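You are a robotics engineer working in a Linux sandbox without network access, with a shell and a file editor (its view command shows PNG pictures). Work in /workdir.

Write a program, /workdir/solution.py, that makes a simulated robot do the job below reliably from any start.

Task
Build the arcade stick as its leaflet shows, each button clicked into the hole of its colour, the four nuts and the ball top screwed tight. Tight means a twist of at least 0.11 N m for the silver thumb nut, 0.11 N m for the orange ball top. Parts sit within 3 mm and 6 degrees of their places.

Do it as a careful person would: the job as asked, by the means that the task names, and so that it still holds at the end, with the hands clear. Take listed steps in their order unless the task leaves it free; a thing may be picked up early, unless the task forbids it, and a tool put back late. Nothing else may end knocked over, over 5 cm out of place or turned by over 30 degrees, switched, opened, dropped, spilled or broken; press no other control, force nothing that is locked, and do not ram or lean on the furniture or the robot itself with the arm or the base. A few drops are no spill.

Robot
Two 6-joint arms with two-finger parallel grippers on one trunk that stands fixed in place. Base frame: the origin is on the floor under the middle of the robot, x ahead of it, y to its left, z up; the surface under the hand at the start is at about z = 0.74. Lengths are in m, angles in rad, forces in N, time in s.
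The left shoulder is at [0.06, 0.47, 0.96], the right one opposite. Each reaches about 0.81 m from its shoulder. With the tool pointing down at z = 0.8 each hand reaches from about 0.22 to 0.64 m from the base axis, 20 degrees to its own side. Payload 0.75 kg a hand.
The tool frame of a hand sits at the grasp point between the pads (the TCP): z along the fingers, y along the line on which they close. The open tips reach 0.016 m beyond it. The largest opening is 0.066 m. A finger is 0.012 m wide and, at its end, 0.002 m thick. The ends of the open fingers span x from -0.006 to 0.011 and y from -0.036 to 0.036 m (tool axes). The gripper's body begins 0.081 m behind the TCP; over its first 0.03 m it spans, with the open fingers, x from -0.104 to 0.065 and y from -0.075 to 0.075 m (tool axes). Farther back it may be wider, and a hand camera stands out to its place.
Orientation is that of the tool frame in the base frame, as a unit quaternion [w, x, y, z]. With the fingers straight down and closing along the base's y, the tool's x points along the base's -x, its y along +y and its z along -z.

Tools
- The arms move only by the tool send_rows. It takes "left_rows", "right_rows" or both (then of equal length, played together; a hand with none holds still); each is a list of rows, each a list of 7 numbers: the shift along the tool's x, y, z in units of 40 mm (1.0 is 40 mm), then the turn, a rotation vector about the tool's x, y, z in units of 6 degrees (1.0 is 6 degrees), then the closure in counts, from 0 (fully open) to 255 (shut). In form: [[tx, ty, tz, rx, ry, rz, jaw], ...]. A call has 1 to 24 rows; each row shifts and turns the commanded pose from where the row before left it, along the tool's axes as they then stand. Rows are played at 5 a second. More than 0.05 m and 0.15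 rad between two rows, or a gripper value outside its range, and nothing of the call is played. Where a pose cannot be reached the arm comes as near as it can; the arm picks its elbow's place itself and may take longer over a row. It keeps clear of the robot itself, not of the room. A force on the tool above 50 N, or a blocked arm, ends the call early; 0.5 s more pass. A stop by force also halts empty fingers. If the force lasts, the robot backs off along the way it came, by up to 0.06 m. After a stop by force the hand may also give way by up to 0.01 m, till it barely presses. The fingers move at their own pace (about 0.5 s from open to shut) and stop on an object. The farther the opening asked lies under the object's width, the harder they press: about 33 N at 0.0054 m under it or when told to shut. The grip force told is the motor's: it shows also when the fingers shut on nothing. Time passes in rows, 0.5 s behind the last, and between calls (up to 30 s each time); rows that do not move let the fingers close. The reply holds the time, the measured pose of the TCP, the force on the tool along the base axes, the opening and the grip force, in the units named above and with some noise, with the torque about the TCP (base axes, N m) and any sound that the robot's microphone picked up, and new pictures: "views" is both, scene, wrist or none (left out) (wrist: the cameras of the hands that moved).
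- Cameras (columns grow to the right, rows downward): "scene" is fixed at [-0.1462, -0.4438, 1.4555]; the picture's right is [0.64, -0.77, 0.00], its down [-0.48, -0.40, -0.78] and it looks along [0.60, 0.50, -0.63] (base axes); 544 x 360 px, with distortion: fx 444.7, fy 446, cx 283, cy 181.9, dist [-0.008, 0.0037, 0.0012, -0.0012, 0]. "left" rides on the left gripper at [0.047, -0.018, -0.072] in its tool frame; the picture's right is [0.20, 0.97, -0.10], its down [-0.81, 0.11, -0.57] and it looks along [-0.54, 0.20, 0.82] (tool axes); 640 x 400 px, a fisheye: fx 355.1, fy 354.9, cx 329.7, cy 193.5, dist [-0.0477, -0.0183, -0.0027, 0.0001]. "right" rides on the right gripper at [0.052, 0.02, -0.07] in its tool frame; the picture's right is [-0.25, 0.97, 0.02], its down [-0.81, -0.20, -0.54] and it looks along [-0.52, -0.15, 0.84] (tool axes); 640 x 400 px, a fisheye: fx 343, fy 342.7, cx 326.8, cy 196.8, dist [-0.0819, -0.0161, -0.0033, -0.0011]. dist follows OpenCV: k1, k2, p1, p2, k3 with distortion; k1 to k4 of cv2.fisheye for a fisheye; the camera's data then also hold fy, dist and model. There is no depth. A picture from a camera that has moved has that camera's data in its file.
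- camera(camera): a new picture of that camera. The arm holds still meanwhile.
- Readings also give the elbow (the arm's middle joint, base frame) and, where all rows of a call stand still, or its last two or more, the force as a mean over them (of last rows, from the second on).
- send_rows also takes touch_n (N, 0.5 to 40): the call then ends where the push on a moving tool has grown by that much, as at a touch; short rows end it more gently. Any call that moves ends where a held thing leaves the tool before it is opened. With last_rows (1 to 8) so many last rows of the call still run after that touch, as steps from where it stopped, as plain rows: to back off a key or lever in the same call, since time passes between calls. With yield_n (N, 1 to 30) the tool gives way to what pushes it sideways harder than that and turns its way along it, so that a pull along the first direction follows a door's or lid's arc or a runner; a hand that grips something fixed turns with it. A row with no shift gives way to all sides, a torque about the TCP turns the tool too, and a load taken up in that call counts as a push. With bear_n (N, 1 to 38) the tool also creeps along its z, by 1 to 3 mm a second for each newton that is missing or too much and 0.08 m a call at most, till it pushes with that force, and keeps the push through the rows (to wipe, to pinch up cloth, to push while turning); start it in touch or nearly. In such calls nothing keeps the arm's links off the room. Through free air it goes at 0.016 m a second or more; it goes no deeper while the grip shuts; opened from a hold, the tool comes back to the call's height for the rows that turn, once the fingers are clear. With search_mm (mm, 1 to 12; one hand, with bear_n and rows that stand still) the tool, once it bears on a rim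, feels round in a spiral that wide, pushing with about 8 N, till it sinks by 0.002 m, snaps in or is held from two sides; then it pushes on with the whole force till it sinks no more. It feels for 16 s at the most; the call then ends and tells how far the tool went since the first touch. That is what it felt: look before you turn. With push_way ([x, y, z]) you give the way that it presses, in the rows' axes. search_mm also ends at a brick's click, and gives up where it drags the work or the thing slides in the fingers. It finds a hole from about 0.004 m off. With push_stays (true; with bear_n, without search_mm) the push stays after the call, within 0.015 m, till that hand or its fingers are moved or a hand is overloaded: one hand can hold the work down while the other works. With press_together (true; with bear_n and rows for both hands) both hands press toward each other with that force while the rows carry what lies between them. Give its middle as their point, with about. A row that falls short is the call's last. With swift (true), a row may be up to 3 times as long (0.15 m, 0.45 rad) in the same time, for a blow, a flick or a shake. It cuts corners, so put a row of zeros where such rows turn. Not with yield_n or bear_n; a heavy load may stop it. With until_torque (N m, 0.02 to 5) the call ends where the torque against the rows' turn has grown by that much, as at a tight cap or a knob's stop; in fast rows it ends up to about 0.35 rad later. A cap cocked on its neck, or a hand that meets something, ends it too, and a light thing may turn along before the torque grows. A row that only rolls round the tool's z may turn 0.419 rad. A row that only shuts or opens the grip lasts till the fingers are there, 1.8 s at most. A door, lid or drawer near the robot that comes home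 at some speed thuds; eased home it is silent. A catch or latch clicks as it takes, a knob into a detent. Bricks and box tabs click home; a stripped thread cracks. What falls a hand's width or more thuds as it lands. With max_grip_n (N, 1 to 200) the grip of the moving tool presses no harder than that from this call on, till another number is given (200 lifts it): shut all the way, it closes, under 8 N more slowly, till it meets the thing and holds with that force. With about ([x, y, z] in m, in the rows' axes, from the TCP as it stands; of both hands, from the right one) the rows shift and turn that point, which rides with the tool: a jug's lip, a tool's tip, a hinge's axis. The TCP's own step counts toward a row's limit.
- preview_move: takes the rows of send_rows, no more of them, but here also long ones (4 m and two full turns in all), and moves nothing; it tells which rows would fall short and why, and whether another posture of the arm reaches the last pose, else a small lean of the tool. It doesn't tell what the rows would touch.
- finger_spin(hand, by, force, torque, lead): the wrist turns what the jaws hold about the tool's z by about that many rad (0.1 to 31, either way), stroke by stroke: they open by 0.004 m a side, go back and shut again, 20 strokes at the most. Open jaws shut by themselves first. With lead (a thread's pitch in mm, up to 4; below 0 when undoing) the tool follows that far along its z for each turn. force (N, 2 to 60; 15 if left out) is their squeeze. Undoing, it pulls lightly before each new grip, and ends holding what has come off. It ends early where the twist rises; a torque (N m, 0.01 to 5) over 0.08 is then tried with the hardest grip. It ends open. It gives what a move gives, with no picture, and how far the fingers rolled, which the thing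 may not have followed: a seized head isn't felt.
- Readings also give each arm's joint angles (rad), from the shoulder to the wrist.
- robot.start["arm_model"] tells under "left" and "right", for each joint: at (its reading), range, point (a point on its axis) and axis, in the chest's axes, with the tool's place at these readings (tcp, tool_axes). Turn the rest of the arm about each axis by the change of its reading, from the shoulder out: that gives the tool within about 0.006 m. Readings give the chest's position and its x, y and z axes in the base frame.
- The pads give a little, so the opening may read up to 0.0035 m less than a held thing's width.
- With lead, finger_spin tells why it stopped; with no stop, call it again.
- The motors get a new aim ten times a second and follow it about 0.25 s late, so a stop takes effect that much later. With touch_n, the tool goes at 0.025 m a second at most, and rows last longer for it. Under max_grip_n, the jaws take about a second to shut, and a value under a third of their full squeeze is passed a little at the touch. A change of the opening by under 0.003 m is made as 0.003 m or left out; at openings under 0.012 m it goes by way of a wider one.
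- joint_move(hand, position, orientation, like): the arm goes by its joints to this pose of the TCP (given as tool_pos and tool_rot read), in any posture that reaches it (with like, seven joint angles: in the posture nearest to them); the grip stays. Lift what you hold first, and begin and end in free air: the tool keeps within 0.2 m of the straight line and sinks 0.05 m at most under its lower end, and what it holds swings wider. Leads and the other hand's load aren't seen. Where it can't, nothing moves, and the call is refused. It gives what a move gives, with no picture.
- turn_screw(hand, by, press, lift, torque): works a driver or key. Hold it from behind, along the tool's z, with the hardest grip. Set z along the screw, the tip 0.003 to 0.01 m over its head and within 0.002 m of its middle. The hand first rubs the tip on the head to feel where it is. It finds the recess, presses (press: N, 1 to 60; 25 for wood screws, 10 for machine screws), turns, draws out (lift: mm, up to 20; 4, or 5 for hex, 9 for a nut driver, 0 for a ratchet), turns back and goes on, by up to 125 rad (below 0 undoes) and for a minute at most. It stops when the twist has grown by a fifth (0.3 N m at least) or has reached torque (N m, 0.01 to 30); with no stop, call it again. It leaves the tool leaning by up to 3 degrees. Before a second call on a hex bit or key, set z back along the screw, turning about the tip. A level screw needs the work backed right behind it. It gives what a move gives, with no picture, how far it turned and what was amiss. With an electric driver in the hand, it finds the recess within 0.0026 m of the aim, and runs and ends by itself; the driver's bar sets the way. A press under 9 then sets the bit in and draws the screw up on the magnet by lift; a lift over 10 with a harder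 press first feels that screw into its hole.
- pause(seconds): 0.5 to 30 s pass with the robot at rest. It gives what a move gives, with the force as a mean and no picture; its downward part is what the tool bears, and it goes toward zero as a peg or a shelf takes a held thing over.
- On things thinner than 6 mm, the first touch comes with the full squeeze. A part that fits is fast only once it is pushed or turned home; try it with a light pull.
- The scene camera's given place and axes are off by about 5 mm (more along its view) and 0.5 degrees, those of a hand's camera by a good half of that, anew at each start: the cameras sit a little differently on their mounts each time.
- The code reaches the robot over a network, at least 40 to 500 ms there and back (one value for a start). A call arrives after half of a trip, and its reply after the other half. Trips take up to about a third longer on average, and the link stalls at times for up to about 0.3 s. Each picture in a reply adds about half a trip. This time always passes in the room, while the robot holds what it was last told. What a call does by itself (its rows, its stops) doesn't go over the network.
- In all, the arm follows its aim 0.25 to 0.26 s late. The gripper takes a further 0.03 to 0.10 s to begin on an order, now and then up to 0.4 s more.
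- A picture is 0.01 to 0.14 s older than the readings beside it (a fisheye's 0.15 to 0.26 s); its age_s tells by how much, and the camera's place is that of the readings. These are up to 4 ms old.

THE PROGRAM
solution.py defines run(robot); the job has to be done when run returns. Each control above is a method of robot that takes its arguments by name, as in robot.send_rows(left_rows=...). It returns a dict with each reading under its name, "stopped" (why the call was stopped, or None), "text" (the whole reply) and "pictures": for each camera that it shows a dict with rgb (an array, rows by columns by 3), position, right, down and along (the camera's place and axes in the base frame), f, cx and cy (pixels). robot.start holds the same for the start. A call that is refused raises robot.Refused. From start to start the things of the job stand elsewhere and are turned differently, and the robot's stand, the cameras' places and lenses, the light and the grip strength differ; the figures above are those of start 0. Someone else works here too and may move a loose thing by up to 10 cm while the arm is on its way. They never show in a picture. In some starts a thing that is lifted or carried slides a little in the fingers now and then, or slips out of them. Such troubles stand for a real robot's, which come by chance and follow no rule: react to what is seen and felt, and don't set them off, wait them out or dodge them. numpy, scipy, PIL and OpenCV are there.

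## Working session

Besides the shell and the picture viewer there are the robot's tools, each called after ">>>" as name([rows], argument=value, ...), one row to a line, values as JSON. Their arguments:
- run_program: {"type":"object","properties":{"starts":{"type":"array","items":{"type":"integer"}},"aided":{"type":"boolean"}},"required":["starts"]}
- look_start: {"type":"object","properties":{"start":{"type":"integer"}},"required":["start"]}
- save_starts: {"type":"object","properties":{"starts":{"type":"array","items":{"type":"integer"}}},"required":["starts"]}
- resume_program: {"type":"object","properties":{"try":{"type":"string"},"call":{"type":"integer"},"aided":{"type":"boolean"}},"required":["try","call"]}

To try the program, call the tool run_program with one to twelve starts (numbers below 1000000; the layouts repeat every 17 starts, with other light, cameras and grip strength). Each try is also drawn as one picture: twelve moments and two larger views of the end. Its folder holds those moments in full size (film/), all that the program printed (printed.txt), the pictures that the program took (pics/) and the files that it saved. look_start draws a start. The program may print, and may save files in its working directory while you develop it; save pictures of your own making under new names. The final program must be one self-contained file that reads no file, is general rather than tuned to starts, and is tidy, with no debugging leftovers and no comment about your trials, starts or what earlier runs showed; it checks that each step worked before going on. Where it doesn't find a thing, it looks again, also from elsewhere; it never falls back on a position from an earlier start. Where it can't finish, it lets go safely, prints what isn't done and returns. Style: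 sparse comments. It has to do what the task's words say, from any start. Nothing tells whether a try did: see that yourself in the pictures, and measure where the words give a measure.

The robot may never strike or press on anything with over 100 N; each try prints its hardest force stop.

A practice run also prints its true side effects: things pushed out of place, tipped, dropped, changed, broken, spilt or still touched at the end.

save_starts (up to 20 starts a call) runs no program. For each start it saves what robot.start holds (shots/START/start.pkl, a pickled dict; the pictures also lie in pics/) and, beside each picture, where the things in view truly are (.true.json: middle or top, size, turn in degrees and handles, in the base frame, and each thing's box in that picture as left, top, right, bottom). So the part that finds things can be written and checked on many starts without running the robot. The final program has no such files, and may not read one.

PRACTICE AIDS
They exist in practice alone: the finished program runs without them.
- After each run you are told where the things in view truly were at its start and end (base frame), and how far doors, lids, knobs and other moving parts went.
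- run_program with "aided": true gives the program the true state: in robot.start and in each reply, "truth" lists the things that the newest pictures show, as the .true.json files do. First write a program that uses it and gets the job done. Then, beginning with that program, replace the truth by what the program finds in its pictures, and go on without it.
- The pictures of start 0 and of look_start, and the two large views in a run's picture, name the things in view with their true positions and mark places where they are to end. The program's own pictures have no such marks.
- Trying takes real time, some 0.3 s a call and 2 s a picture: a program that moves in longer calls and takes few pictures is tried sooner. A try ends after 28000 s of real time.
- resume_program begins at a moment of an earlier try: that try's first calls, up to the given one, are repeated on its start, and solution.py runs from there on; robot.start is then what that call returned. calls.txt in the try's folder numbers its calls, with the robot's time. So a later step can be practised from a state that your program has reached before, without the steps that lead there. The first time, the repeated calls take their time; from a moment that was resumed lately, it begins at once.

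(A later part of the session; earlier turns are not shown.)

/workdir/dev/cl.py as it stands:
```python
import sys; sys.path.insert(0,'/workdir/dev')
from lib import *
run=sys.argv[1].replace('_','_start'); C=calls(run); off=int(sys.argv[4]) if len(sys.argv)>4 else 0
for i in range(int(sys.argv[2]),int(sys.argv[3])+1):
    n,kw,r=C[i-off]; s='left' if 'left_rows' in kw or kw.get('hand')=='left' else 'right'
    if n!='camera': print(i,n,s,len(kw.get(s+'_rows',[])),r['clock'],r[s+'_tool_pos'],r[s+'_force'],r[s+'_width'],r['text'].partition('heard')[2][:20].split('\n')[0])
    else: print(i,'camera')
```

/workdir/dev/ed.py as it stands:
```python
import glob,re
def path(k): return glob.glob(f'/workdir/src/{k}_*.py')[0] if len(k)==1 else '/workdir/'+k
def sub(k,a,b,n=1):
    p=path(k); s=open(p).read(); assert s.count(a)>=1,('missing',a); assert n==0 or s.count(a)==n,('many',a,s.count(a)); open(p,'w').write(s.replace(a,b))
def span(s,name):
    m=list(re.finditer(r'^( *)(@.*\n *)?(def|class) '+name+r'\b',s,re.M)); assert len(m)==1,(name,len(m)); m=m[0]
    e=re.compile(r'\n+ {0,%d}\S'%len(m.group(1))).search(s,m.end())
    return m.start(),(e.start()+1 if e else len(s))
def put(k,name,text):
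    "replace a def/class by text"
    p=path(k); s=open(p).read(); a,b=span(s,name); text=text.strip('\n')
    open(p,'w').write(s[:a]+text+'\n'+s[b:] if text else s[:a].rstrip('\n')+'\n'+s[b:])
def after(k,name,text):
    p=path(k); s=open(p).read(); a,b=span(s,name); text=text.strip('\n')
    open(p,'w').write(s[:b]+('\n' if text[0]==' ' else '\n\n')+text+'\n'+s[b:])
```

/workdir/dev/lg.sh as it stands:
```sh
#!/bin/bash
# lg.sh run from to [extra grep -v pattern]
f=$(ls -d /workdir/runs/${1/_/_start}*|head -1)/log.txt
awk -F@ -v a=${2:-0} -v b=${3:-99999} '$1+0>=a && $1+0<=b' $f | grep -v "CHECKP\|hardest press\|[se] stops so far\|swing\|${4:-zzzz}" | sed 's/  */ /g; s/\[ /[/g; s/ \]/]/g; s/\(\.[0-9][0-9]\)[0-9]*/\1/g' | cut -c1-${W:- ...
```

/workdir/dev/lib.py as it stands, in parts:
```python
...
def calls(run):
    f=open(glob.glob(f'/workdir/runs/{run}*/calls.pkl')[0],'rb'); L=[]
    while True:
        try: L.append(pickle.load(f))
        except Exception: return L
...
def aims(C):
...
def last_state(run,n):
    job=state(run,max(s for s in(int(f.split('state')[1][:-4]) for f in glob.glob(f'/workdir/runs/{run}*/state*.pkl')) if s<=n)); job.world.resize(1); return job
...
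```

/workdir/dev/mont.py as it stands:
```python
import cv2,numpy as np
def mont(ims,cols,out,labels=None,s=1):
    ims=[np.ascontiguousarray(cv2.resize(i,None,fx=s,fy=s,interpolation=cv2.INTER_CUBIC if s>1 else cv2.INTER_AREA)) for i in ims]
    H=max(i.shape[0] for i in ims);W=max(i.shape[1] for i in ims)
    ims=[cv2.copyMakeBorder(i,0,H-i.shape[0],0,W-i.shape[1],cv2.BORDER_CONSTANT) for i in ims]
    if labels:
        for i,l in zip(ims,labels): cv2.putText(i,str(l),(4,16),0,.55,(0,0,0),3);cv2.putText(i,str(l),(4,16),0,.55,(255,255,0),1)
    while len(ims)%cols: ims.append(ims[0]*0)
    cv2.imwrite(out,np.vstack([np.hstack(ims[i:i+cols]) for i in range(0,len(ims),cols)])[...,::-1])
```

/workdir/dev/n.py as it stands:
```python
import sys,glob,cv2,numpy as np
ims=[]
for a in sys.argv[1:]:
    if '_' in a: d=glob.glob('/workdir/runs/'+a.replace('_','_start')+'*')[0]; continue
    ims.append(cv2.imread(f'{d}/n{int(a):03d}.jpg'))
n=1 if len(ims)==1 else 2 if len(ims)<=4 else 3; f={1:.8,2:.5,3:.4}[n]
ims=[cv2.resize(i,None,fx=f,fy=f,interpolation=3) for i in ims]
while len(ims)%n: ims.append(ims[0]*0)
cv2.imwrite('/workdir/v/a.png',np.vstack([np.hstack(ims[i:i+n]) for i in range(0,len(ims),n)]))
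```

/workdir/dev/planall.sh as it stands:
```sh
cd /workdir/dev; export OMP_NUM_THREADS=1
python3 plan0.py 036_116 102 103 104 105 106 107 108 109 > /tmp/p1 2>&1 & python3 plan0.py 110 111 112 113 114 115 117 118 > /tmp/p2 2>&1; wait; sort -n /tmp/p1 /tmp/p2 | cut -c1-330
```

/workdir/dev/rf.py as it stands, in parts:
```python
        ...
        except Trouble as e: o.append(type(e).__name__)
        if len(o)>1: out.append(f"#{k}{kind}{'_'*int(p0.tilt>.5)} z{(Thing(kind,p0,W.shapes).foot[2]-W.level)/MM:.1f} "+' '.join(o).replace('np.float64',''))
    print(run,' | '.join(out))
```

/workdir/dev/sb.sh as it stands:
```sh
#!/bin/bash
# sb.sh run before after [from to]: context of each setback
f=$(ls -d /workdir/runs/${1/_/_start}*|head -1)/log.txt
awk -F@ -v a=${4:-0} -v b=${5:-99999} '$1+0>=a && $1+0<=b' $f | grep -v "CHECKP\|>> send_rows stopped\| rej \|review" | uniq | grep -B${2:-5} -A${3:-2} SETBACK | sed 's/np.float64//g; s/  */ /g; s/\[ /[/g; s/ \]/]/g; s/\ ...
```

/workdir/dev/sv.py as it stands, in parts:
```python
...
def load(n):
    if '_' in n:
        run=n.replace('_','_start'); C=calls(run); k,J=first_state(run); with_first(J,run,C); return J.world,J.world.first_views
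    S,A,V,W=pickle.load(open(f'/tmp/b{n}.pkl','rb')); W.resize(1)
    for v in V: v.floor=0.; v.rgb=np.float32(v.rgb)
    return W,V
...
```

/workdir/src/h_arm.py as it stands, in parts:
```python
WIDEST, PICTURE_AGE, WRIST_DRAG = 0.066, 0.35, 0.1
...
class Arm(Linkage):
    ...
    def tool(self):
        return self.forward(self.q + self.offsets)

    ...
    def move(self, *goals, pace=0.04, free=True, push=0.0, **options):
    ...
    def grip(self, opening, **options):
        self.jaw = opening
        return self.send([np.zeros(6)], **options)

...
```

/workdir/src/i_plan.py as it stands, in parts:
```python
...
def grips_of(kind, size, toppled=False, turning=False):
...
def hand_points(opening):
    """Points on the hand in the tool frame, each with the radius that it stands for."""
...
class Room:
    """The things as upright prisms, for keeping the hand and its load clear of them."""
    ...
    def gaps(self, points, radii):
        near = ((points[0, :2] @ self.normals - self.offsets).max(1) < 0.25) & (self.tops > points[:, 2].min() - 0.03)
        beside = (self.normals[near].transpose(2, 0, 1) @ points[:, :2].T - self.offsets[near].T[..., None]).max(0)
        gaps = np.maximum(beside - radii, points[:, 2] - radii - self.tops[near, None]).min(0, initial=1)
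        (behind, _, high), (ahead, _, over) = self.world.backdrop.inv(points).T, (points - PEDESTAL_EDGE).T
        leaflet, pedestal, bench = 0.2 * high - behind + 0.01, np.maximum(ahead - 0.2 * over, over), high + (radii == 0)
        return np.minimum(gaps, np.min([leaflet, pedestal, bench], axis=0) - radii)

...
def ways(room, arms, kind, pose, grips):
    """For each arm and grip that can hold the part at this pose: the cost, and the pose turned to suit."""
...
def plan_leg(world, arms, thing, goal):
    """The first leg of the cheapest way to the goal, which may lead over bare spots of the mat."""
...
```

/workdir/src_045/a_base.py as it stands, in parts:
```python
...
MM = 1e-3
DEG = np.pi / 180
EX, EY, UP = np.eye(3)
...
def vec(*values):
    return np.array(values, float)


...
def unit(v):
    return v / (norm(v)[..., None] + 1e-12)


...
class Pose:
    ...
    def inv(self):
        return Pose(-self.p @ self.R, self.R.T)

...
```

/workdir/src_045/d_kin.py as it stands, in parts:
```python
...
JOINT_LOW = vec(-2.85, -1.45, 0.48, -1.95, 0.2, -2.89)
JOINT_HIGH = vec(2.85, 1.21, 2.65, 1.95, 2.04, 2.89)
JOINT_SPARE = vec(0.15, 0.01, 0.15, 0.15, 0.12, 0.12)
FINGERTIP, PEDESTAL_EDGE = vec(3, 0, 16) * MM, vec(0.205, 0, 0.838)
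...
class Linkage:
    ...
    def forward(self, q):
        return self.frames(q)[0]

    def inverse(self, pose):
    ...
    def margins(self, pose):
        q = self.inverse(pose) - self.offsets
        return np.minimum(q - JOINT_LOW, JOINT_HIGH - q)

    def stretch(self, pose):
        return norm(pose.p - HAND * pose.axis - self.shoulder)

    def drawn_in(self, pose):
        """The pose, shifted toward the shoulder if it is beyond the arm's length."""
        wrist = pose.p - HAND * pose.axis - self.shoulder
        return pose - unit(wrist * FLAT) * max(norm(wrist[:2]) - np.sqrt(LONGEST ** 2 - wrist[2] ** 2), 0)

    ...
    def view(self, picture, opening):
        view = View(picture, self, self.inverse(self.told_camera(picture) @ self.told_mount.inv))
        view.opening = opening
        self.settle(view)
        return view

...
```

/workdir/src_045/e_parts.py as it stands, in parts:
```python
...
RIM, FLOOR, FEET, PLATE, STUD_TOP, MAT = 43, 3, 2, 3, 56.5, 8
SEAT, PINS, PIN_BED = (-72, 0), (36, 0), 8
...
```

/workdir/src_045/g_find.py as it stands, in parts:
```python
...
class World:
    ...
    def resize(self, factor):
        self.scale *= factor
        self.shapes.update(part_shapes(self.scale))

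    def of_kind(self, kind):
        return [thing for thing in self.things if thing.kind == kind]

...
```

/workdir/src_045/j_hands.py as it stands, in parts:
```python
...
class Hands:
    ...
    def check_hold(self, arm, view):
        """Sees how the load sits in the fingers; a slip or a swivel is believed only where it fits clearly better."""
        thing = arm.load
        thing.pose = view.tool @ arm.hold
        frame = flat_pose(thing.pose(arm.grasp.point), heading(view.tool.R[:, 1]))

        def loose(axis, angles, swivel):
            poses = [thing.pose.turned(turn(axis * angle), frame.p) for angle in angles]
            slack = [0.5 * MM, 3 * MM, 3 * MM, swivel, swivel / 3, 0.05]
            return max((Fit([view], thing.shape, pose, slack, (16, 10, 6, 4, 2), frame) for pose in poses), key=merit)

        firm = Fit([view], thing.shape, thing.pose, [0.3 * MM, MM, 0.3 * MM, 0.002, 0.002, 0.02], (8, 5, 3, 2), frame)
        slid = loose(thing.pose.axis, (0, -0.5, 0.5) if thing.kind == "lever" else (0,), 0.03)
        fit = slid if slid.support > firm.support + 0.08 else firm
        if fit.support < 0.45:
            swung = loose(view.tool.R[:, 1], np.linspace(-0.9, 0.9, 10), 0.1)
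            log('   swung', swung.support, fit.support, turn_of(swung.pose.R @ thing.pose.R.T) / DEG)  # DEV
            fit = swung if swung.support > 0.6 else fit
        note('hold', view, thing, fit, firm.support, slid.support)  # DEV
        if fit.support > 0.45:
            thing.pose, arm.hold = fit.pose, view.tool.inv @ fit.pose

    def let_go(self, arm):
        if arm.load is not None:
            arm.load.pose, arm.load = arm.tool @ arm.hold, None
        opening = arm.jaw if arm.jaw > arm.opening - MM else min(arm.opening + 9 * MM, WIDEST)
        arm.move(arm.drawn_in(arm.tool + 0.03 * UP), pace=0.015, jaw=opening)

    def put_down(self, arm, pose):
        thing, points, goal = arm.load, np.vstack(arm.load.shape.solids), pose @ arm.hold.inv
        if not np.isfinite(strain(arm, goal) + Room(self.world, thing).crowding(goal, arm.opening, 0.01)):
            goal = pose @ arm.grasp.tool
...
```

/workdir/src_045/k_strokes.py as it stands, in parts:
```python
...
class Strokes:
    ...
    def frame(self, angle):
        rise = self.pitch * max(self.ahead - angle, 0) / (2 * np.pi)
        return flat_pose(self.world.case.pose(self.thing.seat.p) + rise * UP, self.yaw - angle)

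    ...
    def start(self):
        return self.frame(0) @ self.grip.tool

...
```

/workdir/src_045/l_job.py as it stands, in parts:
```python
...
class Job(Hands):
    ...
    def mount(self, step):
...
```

```bash
cd /workdir && export OMP_NUM_THREADS=1 && python3 dev/cl.py 049_188 673 684; W=120 dev/lg.sh 049_188 728 808 'review\| rej ' | uniq | sed 's/np.float64//g'; W=120 dev/lg.sh 049_188 824 850 'review\| rej ' | uniq | sed 's/np.float64//g';  python3 dev/n.py 049_188 55 57 58 60
```

```text
673 send_rows right 7 1243.9 [0.5207, -0.0208, 0.8324] [2.0, 2.6, 2.5] 0.0304 
674 send_rows right 4 1245.3 [0.5203, -0.0211, 0.8237] [-9.5, -11.1, 0.6] 0.0304 
675 send_rows right 4 1246.7 [0.5202, -0.0205, 0.8252] [-9.6, -10.2, 0.6] 0.0304 
676 send_rows right 4 1248.0 [0.5196, -0.0205, 0.8188] [1.0, 1.1, 3.1] 0.0304 
677 send_rows right 23 1253.2 [0.5188, -0.0208, 0.8094] [0.6, 1.2, -1.3] 0.0304 
678 send_rows right 3 1254.5 [0.5191, -0.0212, 0.8074] [14.4, 13.2, -3.2] 0.0304 
679 send_rows right 5 1256.2 [0.5187, -0.0217, 0.8388] [-1.8, -1.9, -3.6] 0.0392 
680 send_rows right 7 1258.2 [0.519, -0.0177, 0.8306] [0.3, -0.5, 4.6] 0.0048 
681 send_rows right 4 1259.6 [0.5208, -0.0163, 0.8294] [-3.7, -5.2, 6.2] 0.0048 
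682 send_rows right 4 1261.0 [0.5171, -0.0199, 0.8444] [1.1, 0.5, -5.1] 0.0044 
683 send_rows right 5 1262.5 [0.5163, -0.0212, 0.8728] [0.8, -0.4, -4.6] 0.0044 
684 send_rows right 18 1266.8 [0.3429, -0.4753, 0.9757] [6.1, 0.2, 0.2] 0.0044 
728@1339 fallen? yellow [((0.38), [515.0, -22.0, 776.0], 0), ((0.67), [511.0, -19.0, 808.0], 154)]
728@1339 looked around [('yellow', [511.0, -19.0, 808.0], 154)] 20
728@1339 LEG yellow right 135 False [513.3 -22.27 808.68] [395.72 -163.37 757.43] 15.34
731@1357 rivals 0.32 [(0.4, 10.1)]
731@1357 #57 refind yellow 0.32/1.00 [0.71 -2.84 -0.03] [-2.2 -16.9 3.7] 0.32
731@1357 SETBACK the yellow button is not where it was
778@1441 fallen? yellow [((0.55), [512.0, -25.0, 787.0], 3), ((0.58), [512.0, -25.0, 787.0], 4)]
778@1441 looked around [('yellow', [512.0, -25.0, 787.0], 4)] 20
778@1441 LEG yellow right 16 True [511.3 -26.42 786.58] [516.2 -21.86 781.23] 3.28
780@1450 rivals 0.3 [(0.47, -6.8)]
780@1450 #58 refind yellow 0.47/1.00 [5.68 2.85 -6.77] [0.2 0.1 4.8] 0.46
784@1457 gripped yellow 30.4 31.82 [0.34 1.39 -0.6]
785@1458 rose [-1.87 1.62 17.64]
787@1459 swung 0.78 0.43 [24.19 -24.84 0.57]
787@1459 #59 hold yellow 0.78/0.73 [-1.58 -1.37 4.53] [24.2 -24.8 0.6] 0.17 0.43
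789@1462 #60 hold yellow 0.98/0.73 [-0.07 -0.1 0.12] [-0. 0. -0.] 0.97 0.98
789@1462 #61 work panel 0.87/0.40 [-0.04 -0.23 -0.06] [-0. -0. 0.]
792@1468 at [1.23 -0.7 3.85] 31
793@1469 at [1.88 1.91 -0.53] 31
794@1474 at [2.51 1.97 -3.54] 31
795@1475 at [2.74 2.09 -4.15] 31
796@1481 at [0.55 0.02 -1.76] 31
798@1483 at [-0.67 0.49 3.89] 31
799@1484 at [1.01 0.77 -2.62] 31
800@1490 at [2.56 1.44 -4.45] 31
801@1491 at [2.48 1.44 -4.33] 31
802@1496 at [2.47 1.52 -4.29] 31
805@1500 #62 hold yellow 0.87/0.75 [0.41 0.75 0.75] [5.7 -4.6 1.7] 0.61 0.86
805@1500 #63 work panel 0.91/0.40 [0.1 -0.38 -0.06] [-0. 0. -0.]
807@1504 at [-0.34 -0.51 3.44] 38
808@1506 at [0.94 0.76 0.1] 38
824@1546 at [-16.45 -16.55 1.83] 39
824@1546 SETBACK the yellow button did not get over its place
830@1555 LEG green right 16 True [435.83 -436. 736.35] [545.92 -63.07 780.81] 1.72
833@1562 #66 refind green 0.79/1.00 [-0.78 -0.21 0.36] [-0.1 -0. 2.3] 0.79
836@1567 gripped green 30.4 31.82 [0.37 -1.12 -0.23]
837@1568 rose [-0.11 0.35 20.06]
839@1569 #67 hold green 0.85/0.78 [-0.04 -0.09 0.13] [-0. -0. -0.2] 0.84 0.87
842@1576 #68 hold green 0.60/0.77 [-4.78 -1.82 4.23] [-1.6 3.4 -1.] 0.49 0.60
842@1576 #69 work panel 0.74/0.35 [0.31 0.08 0.18] [-0. -0. 0.]
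845@1581 at [-1.04 -0.21 3.55] 0
846@1583 at [1.54 2.17 3.65] 0
847@1588 at [-0.23 0.45 2.93] 0
849@1590 at [-0.23 0.85 3.42] 0
850@1592 at [0.55 1.31 3.14] 0
```

View /workdir/v/a.png

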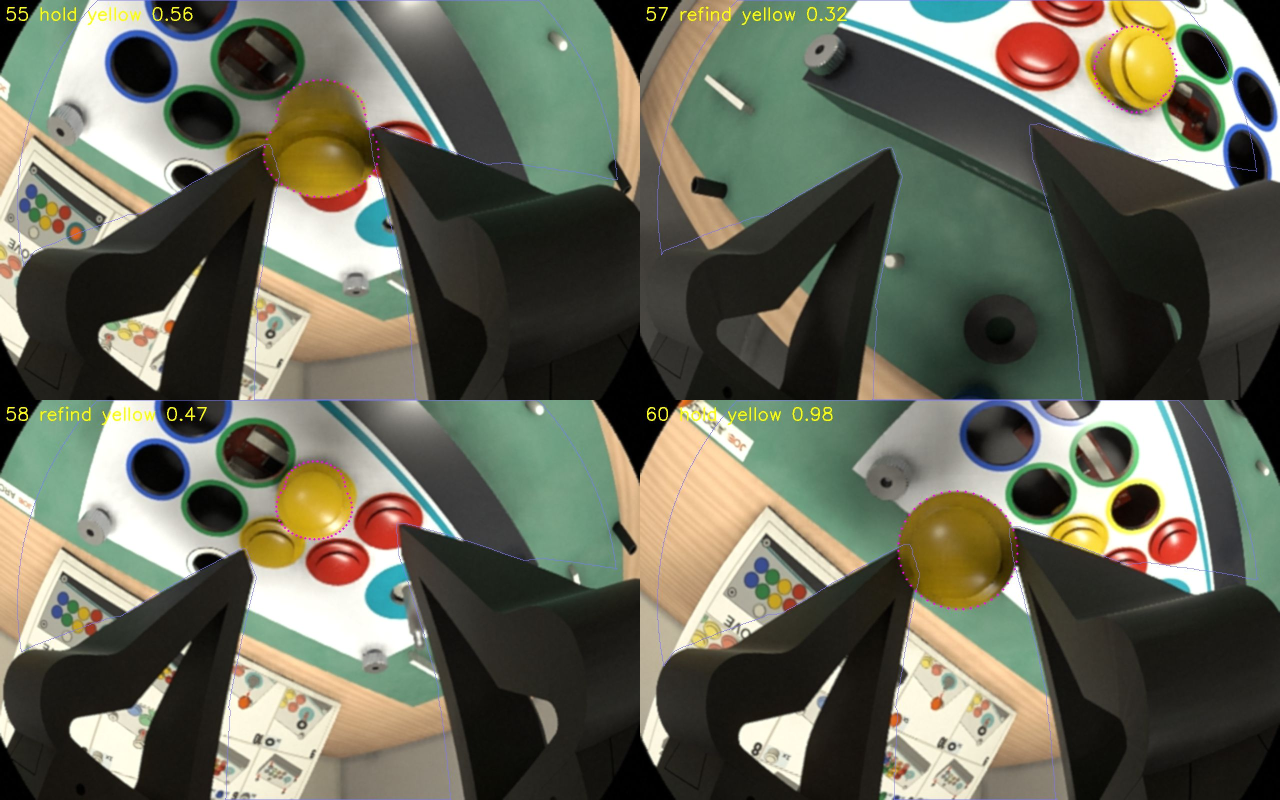

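```bash
cd /workdir && export OMP_NUM_THREADS=1 && W=120 dev/sb.sh 049_196 5 0 | grep -v "fallen" | tail -32; echo; W=120 dev/sb.sh 049_198 3 0| grep -v "fallen"; echo; W=120 dev/sb.sh 049_186 2 0 0 300| grep -v "fallen"; python3 dev/cl.py 049_186 87 89;  W=120 dev/sb.sh 049_188 2 0 0 600
```

```text
662@1340 #59 hold yellow 0.87/0.77 [0.61 -0.41 0.15] [0. 0. -0.2] 0.86 0.88
664@1344 #60 hold yellow 0.81/0.77 [-0.02 -0.03 0.03] [0. 0. -0.2] 0.80 0.84
664@1344 bare 1.0 0.97
668@1352 LEG yellow left 16 True [393.54 -50.62 743.43] [529.06 86.7 779.33] 1.87
672@1364 #61 refind yellow 0.00/0.00 [6.38 -4.78 0.] [0. 0. 0.] 0.0
672@1364 SETBACK the yellow button is not where it was
--
762@1536 at [-0.01 1.23 4.39] 0
763@1537 at [0.67 -0.12 -2.1] 0
764@1543 at [-1.37 1.7 -5.46] 0
765@1544 at [0.24 0.56 -5.06] 0
766@1550 at [-0.99 1.78 -7.25] 0
771@1558 SETBACK the green button is not in its hole
817@1645 looked around [('green', [323, -252, 736.0], 1), ('green', [555, 48, 785.0], 4)] 20
817@1645 LEG green left 24 True [555.72 48.88 785.16] [556.77 45. 780.63] 2.92
819@1654 rivals 0.33 [(0.42, -4.1)]
819@1654 #70 refind green 0.34/1.00 [0.16 -1.64 -0.44] [-0.1 0. -9.6] 0.33
819@1654 SETBACK the green button is not where it was
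865@1741 looked around [('green', [323, -251, 736.0], 3), ('green', [555, 47, 785.0], 4)] 20
865@1741 LEG green left 24 True [555.29 48.3 785.16] [521.11 52.7 781.18] 4.18
867@1750 #71 refind green 0.38/1.00 [0.24 -2.07 -0.19] [-0. -0. 3.3] 0.38
867@1750 SETBACK the green button is not where it was
--
988@2003 pressed 12 [0.94 -0.03 1.61] [-2.1, 3.2, 13.9] 24
989@2005 >> send_rows heard: snap
989@2005 pressed 24 [1.14 -0.25 0.1] [2.7, -3.2, 23.7] 24
990@2007 LEG green right 40 True [555.37 48.32 784.96] [557.2 45.05 781.05] 6.67
993@2017 #84 refind green 0.25/1.00 [-2.35 -5.43 -0.23] [-0.1 -0. 0.5] 0.25
993@2017 SETBACK the green button is not where it was

625@1228 rivals 0.36 [(0.48, 4.2)]
625@1228 #84 refind white 0.48/1.00 [7.31 7.18 4.16] [-4.6 -4.3 0.7] 0.48
631@1238 gripped white 0.0 24.97 [1.41 0.76 0.71]
631@1238 SETBACK the fingers missed the white button
--
678@1322 LEG white left -36 True [335.29 12.63 754.25] [514.05 245.05 779.36] 6.30
681@1343 rivals 0.44 [(0.52, 5.6)]
681@1343 #85 refind white 0.44/1.00 [3.7 3.97 0.42] [-3.3 3.1 2.6] 0.44
684@1348 SETBACK the fingers did not get down to the white button

84@183 LEG lever left 52 True [648.7 2.18 742.06] [522.02 224.29 747.99] 11.56
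86@187 #10 refind lever 0.84/0.90 [-0.09 -0.79 0.89] [0. -0.3 0.] 0.84
89@193 SETBACK the fingers did not get down to the lever
--
135@274 LEG lever left 52 True [648.03 1.29 743.62] [521.51 224.47 747.7] 13.55
137@309 #11 refind lever 0.72/0.94 [-0.34 -0.66 -0.07] [-0.1 -0.3 -0.4] 0.71
139@314 SETBACK the fingers did not get down to the lever
--
225@502 #22 refind nut 0.48/1.00 [1.16 0.44 -0.44] [0.2 -0.1 4.5] 0.48
228@508 gripped nut 0.0 18.74 [1.61 -0.83 -0.55]
228@508 SETBACK the fingers missed the nut
87 send_rows left 9 189.9 [0.6493, 0.0037, 0.8187] [-9.0, 9.0, 3.6] 0.029 
88 send_rows left 4 191.4 [0.6495, 0.0027, 0.8177] [-16.7, 15.8, 5.6] 0.029 
89 send_rows left 4 192.8 [0.6496, 0.0016, 0.8193] [-19.1, 18.6, 6.7] 0.029 
124@236 LEG nut right 16 True [419.31 -46.08 743.38] [578.67 -129.71 794.53] 1.25
129@248 #20 refind nut 0.59/1.00 [-0.51 0.15 -0.07] [-0.1 0.1 1.7] 0.59
132@253 SETBACK the fingers did not get down to the nut
```

```bash
cd /workdir && export OMP_NUM_THREADS=1
cat > /tmp/p.py <<'E'
import sys; sys.path.insert(0,'/workdir/dev')
from ed import *
put('j','let_go','''
    def let_go(self, arm):
        """The fingers may be late to open, so the hand rises only in a call of its own."""
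        if arm.load is not None:
            arm.load.pose, arm.load = arm.tool @ arm.hold, None
        if arm.jaw < arm.opening - MM:
            arm.grip(min(arm.opening + 9 * MM, WIDEST))
        arm.move(arm.drawn_in(arm.tool + 0.03 * UP), pace=0.015)
''')
sub('j','''        fit = slid if slid.support > firm.support + 0.08 else firm
''','''        receded = abs((slid.pose(arm.grasp.point) - frame.p) @ unit(frame.p - view.pose.p))
        fit = slid if slid.support > firm.support + 0.08 + 0.035 * receded / MM else firm
''')
E
python3 /tmp/p.py; python3 dev/cl.py 049_196 762 771; W=120 dev/lg.sh 049_196 993 1075 'review\| rej \|fallen' | uniq | sed 's/np.float64//g' | head -20;  python3 dev/cl.py 049_188 130 132; python3 - <<'E'
import cv2,numpy as np
r=lambda s,n:cv2.resize(cv2.imread(f'/workdir/runs/049_start{s}/n{n:03d}.jpg'),(640,400),interpolation=cv2.INTER_AREA)
cv2.imwrite('/workdir/v/a.png',np.vstack([np.hstack([r(196,70),r(196,84)]),np.hstack([r(198,84),r(198,85)]),np.hstack([r(186,10),r(188,20)])]))
E
```

```text
762 send_rows left 4 1535.8 [0.5572, 0.0425, 0.8277] [-7.7, 5.6, 2.4] 0.0302 
763 send_rows left 4 1537.3 [0.5579, 0.0411, 0.8212] [-10.7, 8.8, 2.7] 0.0302 
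764 send_rows left 23 1542.6 [0.556, 0.0427, 0.8179] [-3.8, 2.9, 1.5] 0.0302 
765 send_rows left 5 1544.3 [0.5575, 0.0418, 0.8182] [3.3, -2.4, 6.7] 0.0302 
766 send_rows left 23 1549.6 [0.5563, 0.043, 0.816] [-2.7, 2.2, 0.0] 0.0302 
767 send_rows left 5 1551.5 [0.5562, 0.043, 0.8448] [0.6, 1.3, -4.1] 0.0392 
768 send_rows left 8 1553.9 [0.5605, 0.0366, 0.8331] [0.3, -0.2, 2.4] 0.0043 
769 send_rows left 4 1555.4 [0.5596, 0.0375, 0.8305] [-12.1, 10.8, 9.1] 0.0043 
770 send_rows left 4 1556.9 [0.5633, 0.0351, 0.8301] [-12.6, 11.1, 9.6] 0.0043 
771 send_rows left 4 1558.4 [0.5588, 0.0394, 0.8465] [5.5, -4.9, -3.7] 0.0043 
993@2017 #84 refind green 0.25/1.00 [-2.35 -5.43 -0.23] [-0.1 -0. 0.5] 0.25
993@2017 SETBACK the green button is not where it was
1039@2105 looked around [('green', [555.0, 47.0, 785.0], 4)] 20
1039@2105 LEG green left 24 True [555.72 48.59 784.58] [556.55 45.12 780.56] 8.26
1041@2113 rivals 0.44 [(0.51, -2.8)]
1041@2113 #85 refind green 0.45/1.00 [0.72 -1.81 -0.26] [-0.2 0. 1.] 0.44
1046@2123 gripped green 30.2 31.59 [0.37 -0.18 2.28]
1047@2124 rose [-1.94 1.71 12.04]
1049@2126 #86 hold green 0.71/0.78 [1.2 -1.15 -2.62] [-7.8 -4.3 -2.8] 0.47 0.70
1051@2128 #87 hold green 0.67/0.78 [0.11 -0.18 -0.05] [-0. 0. 0.1] 0.66 0.65
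1051@2128 #88 work panel 0.72/0.26 [0.7 0.21 0.71] [-0. 0.1 0.]
1054@2134 at [-0.97 0.69 2.1] 3
1055@2136 at [0.27 0.1 -2.79] 3
1056@2141 at [1.5 -0.25 1.27] 3
1059@2146 at [0.74 -0.17 3.21] 3
1060@2147 at [-0.16 0.75 -6.62] 3
1061@2148 at [0.11 0.78 -7.31] 3
1066@2158 pressed 12 [-0.11 -0.57 1.27] [-4.7, 3.6, 15.9] 24
1067@2160 >> send_rows heard: snap
1067@2160 pressed 24 [-2.05 1.62 0.12] [11.0, -11.9, 16.5] 24
130 send_rows right 7 250.1 [0.4226, -0.0442, 0.7698] [0.9, 0.0, 2.0] 0.0324 
131 send_rows right 4 251.5 [0.4235, -0.043, 0.763] [-6.1, -10.6, 2.9] 0.0324 
132 send_rows right 4 252.9 [0.4235, -0.0407, 0.7704] [-0.1, -0.2, 2.9] 0.0324 
```

View /workdir/v/a.png

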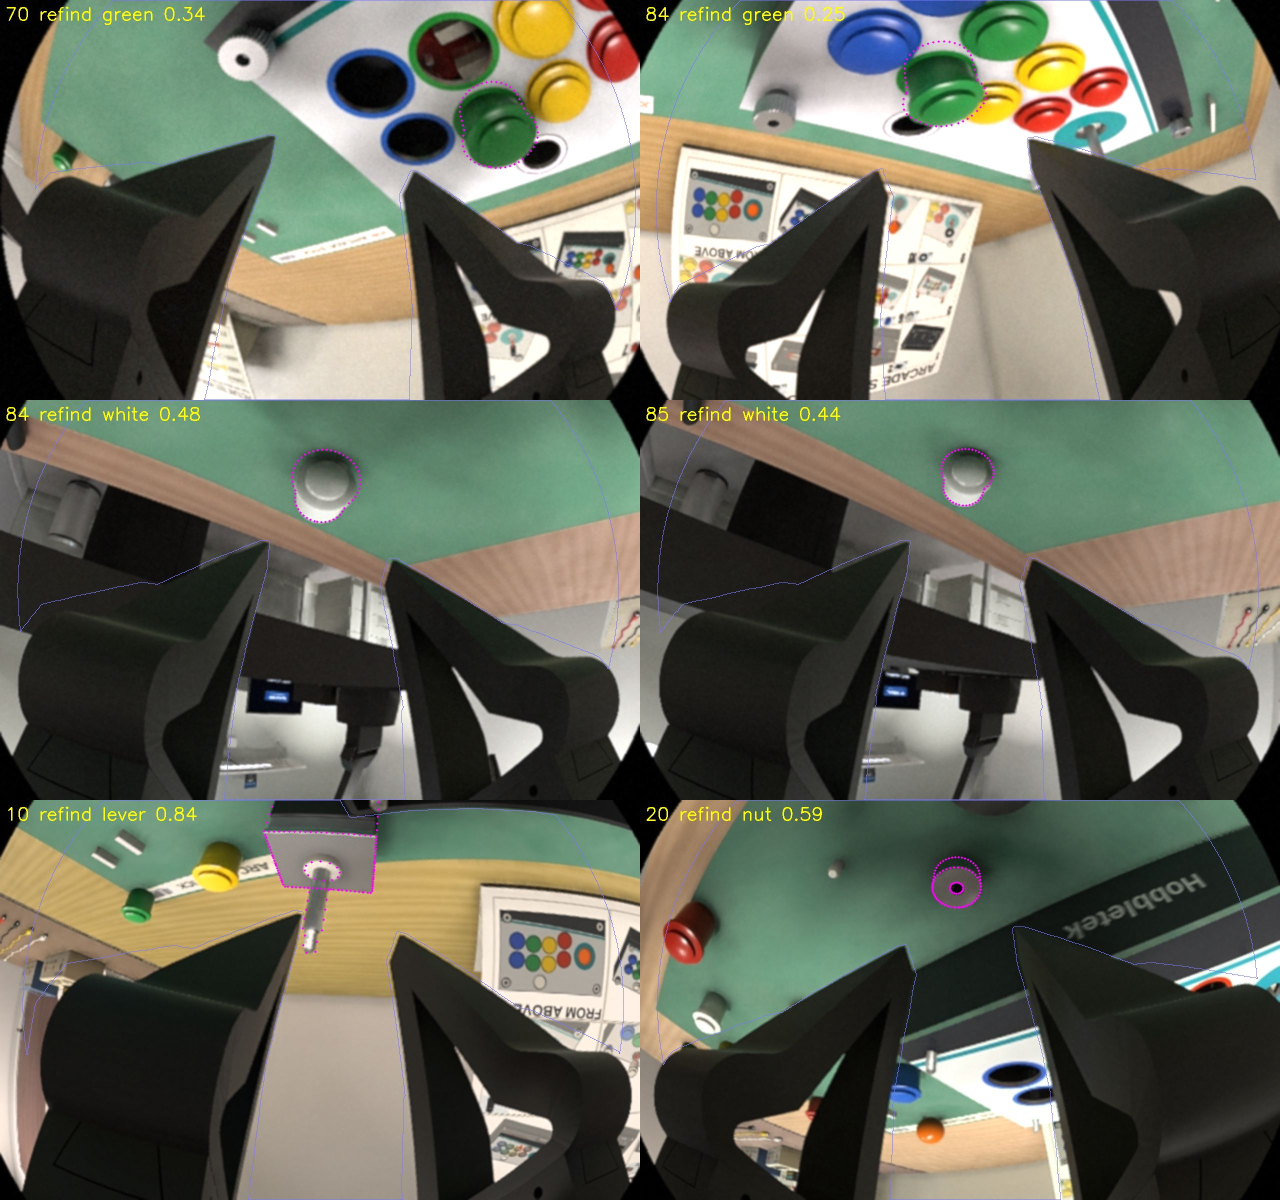

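```bash
cd /workdir && export OMP_NUM_THREADS=1 && grep -c "receded" src/j_hands.py; cat > /tmp/a.py <<'E'
import sys; sys.path.insert(0,'/workdir/dev')
from lib import *
J=last_state('049_start186',84); W=J.world; t=W.of_kind('lever')[0]; room=Room(W,t); G=grips_of('lever',W.size)
goal=W.case.pose@Pose(vec(*SEAT,FLOOR)*W.size)
for nm,P in (('start',t.squared),('end',goal)):
    f=ways(room,J.arms,'lever',P,G); print(nm,[(a.side[0],round(g.lean/DEG),round(g.tool.yaw/DEG),g.cost,round(float(c[0]),1)) for (a,g),c in sorted(f.items(),key=lambda kv:kv[1][0])][:12])
l=plan_leg(W,J.arms,t,goal); a=l.arm; T=l.start@l.grip.tool
pts,r=hand_points(l.grip.opening); gp=room.gaps(T(pts),r); k=np.argsort(gp)[:3]
print('stretch',a.stretch(T),'q',a.inverse(T)-a.offsets,'margins',a.margins(T),'gaps',gp[k]/MM,pts[k]/MM,W.case.pose.inv(T(pts[k]))/MM)
C=calls('049_start186'); A=aims(C)
for i in (87,88,89,138,139,*range(187,192)):
    if i in A: _,aim,q,w=A[i]; print(i,'aim',aim,'q',q,(a.forward(q+a.offsets).p-T.p)/MM)
E
python3 /tmp/a.py;  W=120 dev/lg.sh 049_198 612 740 'review\| rej \|fallen' | uniq | sed 's/np.float64//g' | grep -v "hold\|at \[" | head -24
```

```text
2
start [('l', 52, -105, 2, 6.7), ('r', 58, -135, 2, 6.8), ('l', -56, -120, 2, 6.8), ('l', -56, -105, 2, 7.1), ('r', -56, -135, 2, 7.2), ('r', -56, -120, 2, 7.6), ('l', 58, -120, 2, 8.4)]
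end [('l', 0, 180, 0.0, 0.2), ('l', 8, 180, 0.0, 0.3), ('l', -12, 180, 0.0, 0.3), ('l', 16, 180, 0.0, 0.7), ('l', -24, 180, 0.0, 0.9), ('l', 24, 180, 0.0, 1.1), ('l', 32, 180, 0.0, 1.9), ('l', -36, 180, 0.0, 2.0), ('l', 0, -120, 2, 2.1), ('l', 0, -105, 2, 2.1), ('l', 0, -135, 2, 2.1), ('l', 0, 180, 2, 2.1)]
stretch 0.5909178127622738 q [-0.69  1.2   0.65  0.24  0.36 -0.29] margins [2.16 0.01 0.17 1.71 0.16 2.6 ] gaps [ 7.55  9.12 13.57] [[ 52.   0. -81.]
 [ 52.  16. -81.]
 [ 52. -16. -81.]] [[ 97.83  37.34  74.01]
 [ 84.53  46.23  73.98]
 [111.13  28.45  74.03]]
87 aim [-0.7   1.18  0.62  0.23  0.38 -0.29] q [-0.69  1.19  0.64  0.22  0.39 -0.28] [ 0.11 -0.22  7.48]
88 aim [-0.7   1.2   0.62  0.24  0.37 -0.29] q [-0.69  1.2   0.64  0.23  0.37 -0.28] [ 0.34 -1.31  6.43]
89 aim [-0.7   1.2   0.62  0.25  0.37 -0.29] q [-0.69  1.2   0.64  0.24  0.36 -0.29] [ 0.52 -2.39  8.04]
138 aim [-0.63  1.19  0.62 -0.4   0.4   0.5 ] q [-0.62  1.19  0.61 -0.38  0.42  0.49] [ 1.95 -1.89 18.19]
139 aim [-0.63  1.2   0.62 -0.41  0.38  0.51] q [-0.62  1.19  0.64 -0.41  0.38  0.52] [ 0.86 -1.64 11.75]
187 aim [-0.69  1.18  0.62  0.24  0.38 -0.3 ] q [-0.69  1.2   0.64  0.23  0.38 -0.28] [-0.27 -0.72  5.99]
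188 aim [-0.69  1.19  0.63  0.25  0.37 -0.3 ] q [-0.69  1.2   0.65  0.24  0.37 -0.3 ] [-0.28  0.47  2.02]
189 aim [-0.69  1.19  0.63  0.25  0.37 -0.3 ] q [-0.69  1.2   0.65  0.25  0.37 -0.29] [-0.57  0.19  2.13]
190 aim [-0.69  1.14  0.63  0.23  0.39 -0.28] q [-0.69  1.19  0.64  0.23  0.39 -0.27] [-0.56 -0.43 11.13]
191 aim [-0.69  1.11  0.65  0.22  0.42 -0.26] q [-0.69  1.17  0.65  0.21  0.44 -0.25] [-4.02  2.2  16.13]
612@1198 gripped white 23.6 24.97 [0.34 0.36 0.59]
613@1199 rose [-0.18 -1.06 17.16]
617@1206 bare 1.0 1.0
621@1214 LEG white left -36 True [338.7 12.05 754.03] [514.45 244.75 779.82] 4.68
625@1228 rivals 0.36 [(0.48, 4.2)]
625@1228 #84 refind white 0.48/1.00 [7.31 7.18 4.16] [-4.6 -4.3 0.7] 0.48
631@1238 gripped white 0.0 24.97 [1.41 0.76 0.71]
631@1238 SETBACK the fingers missed the white button
678@1322 looked around [('white', [335.0, 13.0, 754.0], 81)] 20
678@1322 LEG white left -36 True [335.29 12.63 754.25] [514.05 245.05 779.36] 6.30
681@1343 rivals 0.44 [(0.52, 5.6)]
681@1343 #85 refind white 0.44/1.00 [3.7 3.97 0.42] [-3.3 3.1 2.6] 0.44
684@1348 SETBACK the fingers did not get down to the white button
731@1433 looked around [('white', [336.0, 13.0, 753.0], 83)] 20
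731@1433 LEG white left -36 True [336.29 12.86 752.59] [514.18 244.98 779.7] 8.48
734@1450 #86 refind white 0.81/1.00 [-1.11 -0.99 -0.15] [2.1 -2.8 0.8] 0.80
737@1456 gripped white 23.6 24.97 [0.71 0.4 1.45]
738@1457 rose [-0.87 -0.24 16.05]
```

```bash
cd /workdir && export OMP_NUM_THREADS=1 && cat > /tmp/a.py <<'E'
import sys; sys.path.insert(0,'/workdir/dev')
from lib import *
J=last_state('049_start186',84); W=J.world; t=W.of_kind('lever')[0]
C=calls('049_start186'); A=aims(C); a=J.arms[0]; print('mount',a.mount.p/MM)
for i in (87,88,89,138,139,187,188,189):
    _,aim,q,w=A[i]; T=a.forward(q+a.offsets)
    studs=T.inv(W.case.pose(vec((110,65,56.5),(110,-65,56.5),(125,80,43),(125,0,43))*W.size))/MM
    print(i,'stud',studs[0].round(),'corner',studs[2].round(),'rim',studs[3].round(),'tip',(T.inv(t.pose(UP*83*W.size))/MM).round(),'cam z over rim',((T(a.mount.p)-W.case.pose(UP*43*W.size))[2]/MM).round(),'d',((aim-q)*1e3).round(),'w',w)
E
python3 /tmp/a.py; grep -h -A6 "LEG lever left 52" runs/042_start169/log.txt runs/0[34]*_start1{18,35}/log.txt 2>/dev/null | grep "gripped\|SETB" | cut -c1-100
```

```text
mount [ 48.09 -18.05 -71.9 ]
87 stud [ 55.   6. -43.] corner [ 53.   2. -18.] rim [ 94. -41. -70.] tip [-8. -0. -1.] cam z over rim 37.0 d [ -6.  -9. -20.   7.  -7. -12.] w [-9.    9.    3.6   0.13  0.08 -0.02]
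88 stud [ 55.   7. -45.] corner [ 53.   3. -20.] rim [ 93. -41. -72.] tip [-9.  0. -2.] cam z over rim 35.0 d [ -6.  -0. -22.   9.  -2.  -7.] w [-16.7   15.8    5.6   -0.1   -0.05   0.02]
89 stud [ 56.   8. -45.] corner [ 54.   4. -20.] rim [ 94. -40. -72.] tip [-7.  1. -1.] cam z over rim 36.0 d [ -5.   7. -23.   5.   2.  -2.] w [-19.1   18.6    6.7   -0.13  -0.05   0.  ]
138 stud [ 64. -12. -38.] corner [ 62. -11. -14.] rim [ 94. -70. -55.] tip [2. 1. 4.] cam z over rim 46.0 d [ -5.  -7.   6. -15. -18.  18.] w [-22.7   14.7    7.5   -0.02   0.02  -0.01]
139 stud [ 58. -12. -42.] corner [ 56. -10. -17.] rim [ 87. -70. -59.] tip [-4.  1.  1.] cam z over rim 39.0 d [ -4.  12. -16.   5.   1. -12.] w [-27.8   16.8   11.7    0.07  -0.07  -0.02]
187 stud [ 54.   7. -44.] corner [ 52.   3. -19.] rim [ 93. -41. -71.] tip [-9.  0. -1.] cam z over rim 35.0 d [  3. -12. -13.  13.  -6. -17.] w [-4.9   5.5   2.6   0.1  -0.03 -0.08]
188 stud [ 50.   6. -46.] corner [ 48.   2. -21.] rim [ 89. -41. -73.] tip [-13.  -1.  -3.] cam z over rim 31.0 d [ -2.  -5. -23.   5.   1.   1.] w [-13.7   13.1    5.6   -0.02   0.06   0.02]
189 stud [ 50.   6. -46.] corner [ 48.   2. -21.] rim [ 89. -42. -73.] tip [-13.  -0.  -3.] cam z over rim 31.0 d [ -2.  -4. -24.   4.   1.  -4.] w [-15.1   15.5    5.7   -0.1   -0.13  -0.03]
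92@188 gripped lever 7.9 8.882 [ 1.72  0.09 -0.15]
93@189 SETBACK the lever did not come up
147@318 gripped lever 7.9 8.882 [ 0.44 -0.52  0.42]
148@320 SETBACK the lever did not come up
199@444 gripped lever 7.9 8.882 [-0.06 -0.47  0.95]
104@219 gripped lever 7.9 8.876 [-0.59  0.56 -0.27]
```

```bash
cd /workdir && export OMP_NUM_THREADS=1 && cat > /tmp/a.py <<'E'
import sys; sys.path.insert(0,'/workdir/dev')
from lib import *
np.set_printoptions(precision=3)
J=last_state('049_start186',84); a=J.arms[0]; C=calls('049_start186'); A=aims(C)
print('offsets',a.offsets,'range',C[0][2]['arm_model']['left']['range'][1])
for i in (87,88,89,138,139,187,188,189): print(i,C[i][2]['left_joint angles'],A[i][1][1:3],C[i][2]['left_elbow'])
E
python3 /tmp/a.py
```

```text
offsets [-0.009 -0.006 -0.002  0.032  0.047 -0.046] range [-1.81514, 1.22173]
87 [0.693, 1.199, 0.0, 0.627, -0.225, 0.391, 0.276] [1.185 0.617] [0.2921, 0.278, 1.013]
88 [0.693, 1.201, 0.0, 0.634, -0.23, 0.372, 0.279] [1.196 0.619] [0.2921, 0.278, 1.013]
89 [0.695, 1.201, 0.0, 0.632, -0.241, 0.368, 0.29] [1.202 0.618] [0.292, 0.2769, 1.0131]
138 [0.623, 1.196, 0.0, 0.611, 0.386, 0.412, -0.487] [1.186 0.616] [0.3039, 0.294, 1.0151]
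139 [0.623, 1.197, 0.0, 0.628, 0.405, 0.387, -0.511] [1.203 0.624] [0.305, 0.2939, 1.0138]
187 [0.693, 1.201, 0.0, 0.634, -0.229, 0.382, 0.281] [1.185 0.623] [0.2919, 0.278, 1.013]
188 [0.693, 1.203, 0.0, 0.642, -0.244, 0.37, 0.298] [1.193 0.627] [0.2921, 0.278, 1.0119]
189 [0.693, 1.203, 0.0, 0.642, -0.244, 0.37, 0.291] [1.193 0.627] [0.2921, 0.2769, 1.0122]
```

```bash
cd /workdir && export OMP_NUM_THREADS=1 && cat > /tmp/a.py <<'E'
import sys; sys.path.insert(0,'/workdir/dev')
from lib import *
np.set_printoptions(precision=3); D=[]
for d in sorted(glob.glob('/workdir/runs/04[59]*')):
    C=calls(d.split('/')[-1]); A=aims(C)
    D+=[(a.side=='right',aim[1],q[1]) for a,aim,q,w in A.values() if aim[1]>1.12]
D=np.array(D)
for lo in np.arange(1.12,1.23,.01):
    m=(D[:,1]>=lo)&(D[:,1]<lo+.01)
    if m.any(): print('%.2f'%lo,m.sum(),int(D[m,0].sum()),np.percentile(D[m,2],[10,50,90,100]))
E
python3 /tmp/a.py; bash dev/planall.sh > /tmp/plan_a; sed -i 's/JOINT_HIGH = vec(2.85, 1.21,/JOINT_HIGH = vec(2.85, 1.195,/; s/JOINT_SPARE = vec(0.15, 0.01,/JOINT_SPARE = vec(0.15, 0.025,/' src/d_kin.py; bash dev/planall.sh > /tmp/plan_b; diff <(sed 's/([0-9]*)//g; s/ [0-9]*$//' /tmp/plan_a) <(sed 's/([0-9]*)//g; s/ [0-9]*$//' /tmp/plan_b) | grep "^[<>]"; grep "^16" /tmp/plan_b
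```

```text
1.12 42 35 [1.124 1.139 1.15  1.17 ]
1.13 30 19 [1.133 1.15  1.165 1.186]
1.14 20 9 [1.151 1.159 1.165 1.18 ]
1.15 17 5 [1.168 1.174 1.18  1.187]
1.16 23 7 [1.169 1.179 1.191 1.197]
1.17 6 0 [1.181 1.188 1.194 1.2  ]
1.18 11 0 [1.193 1.197 1.206 1.208]
1.19 4 0 [1.196 1.197 1.202 1.204]
1.20 2 0 [1.192 1.193 1.195 1.195]
1.22 2 2 [1.208 1.212 1.217 1.218]
< 1 boa:r16 lev:r8l32 pan:l32 nut:l32[l40 0.7] bal:r46[l32 1.8]
> 1 boa:r24 lev:r8l32 pan:l32 nut:l32[l40 0.7] bal:r46[l32 1.8]
< 3 boa:r8l16 lev:l40* pan:l0 nut:l32[l40 1.5] nut_l-88l46[l0 5.8] blu_r40
> 3 boa:r8l24 lev:l40* pan:l0 nut:l32[l40 1.5] nut_l-88l46[l0 5.8] blu_r40
< 8 boa:r16 lev:r-46 pan:l8 nut:r24[r16 2.0]
< 9 boa:r0l40 lev:r-24l16 pan:l16 nut:l40[r40 1.2] nut:l24[l32 1.8] gre:r40 whi_r52
> 8 boa:r16 lev:r40* pan:l8 nut:r24[r16 2.0]
> 9 boa:XXXXXXXX lev:r-24l16 pan:l16 nut:l40[r40 1.2] nut:l24[l32 1.8] gre:r40 whi_r52
< 11 boa:r32l0 lev:l32 pan:l0 red_r88l-46 gre_r-46l0 whi_r88l-46 sle_l76l46
> 11 boa:r-36l0 lev:l32 pan:l0 red_r88l-46 gre_r-46l0 whi_r88l-46 sle_l76l46
< 16 boa:r32l16 lev:l52* pan:l0 nut:l32[l40 1.4]
> 16 boa:r32l16 lev:l-56* pan:l0 nut:l32[l40 1.4]
16 boa:r32(8)l16(1) lev:l-56*(12) pan:l0(1) nut:l32(3)[l40 1.4] 4
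```

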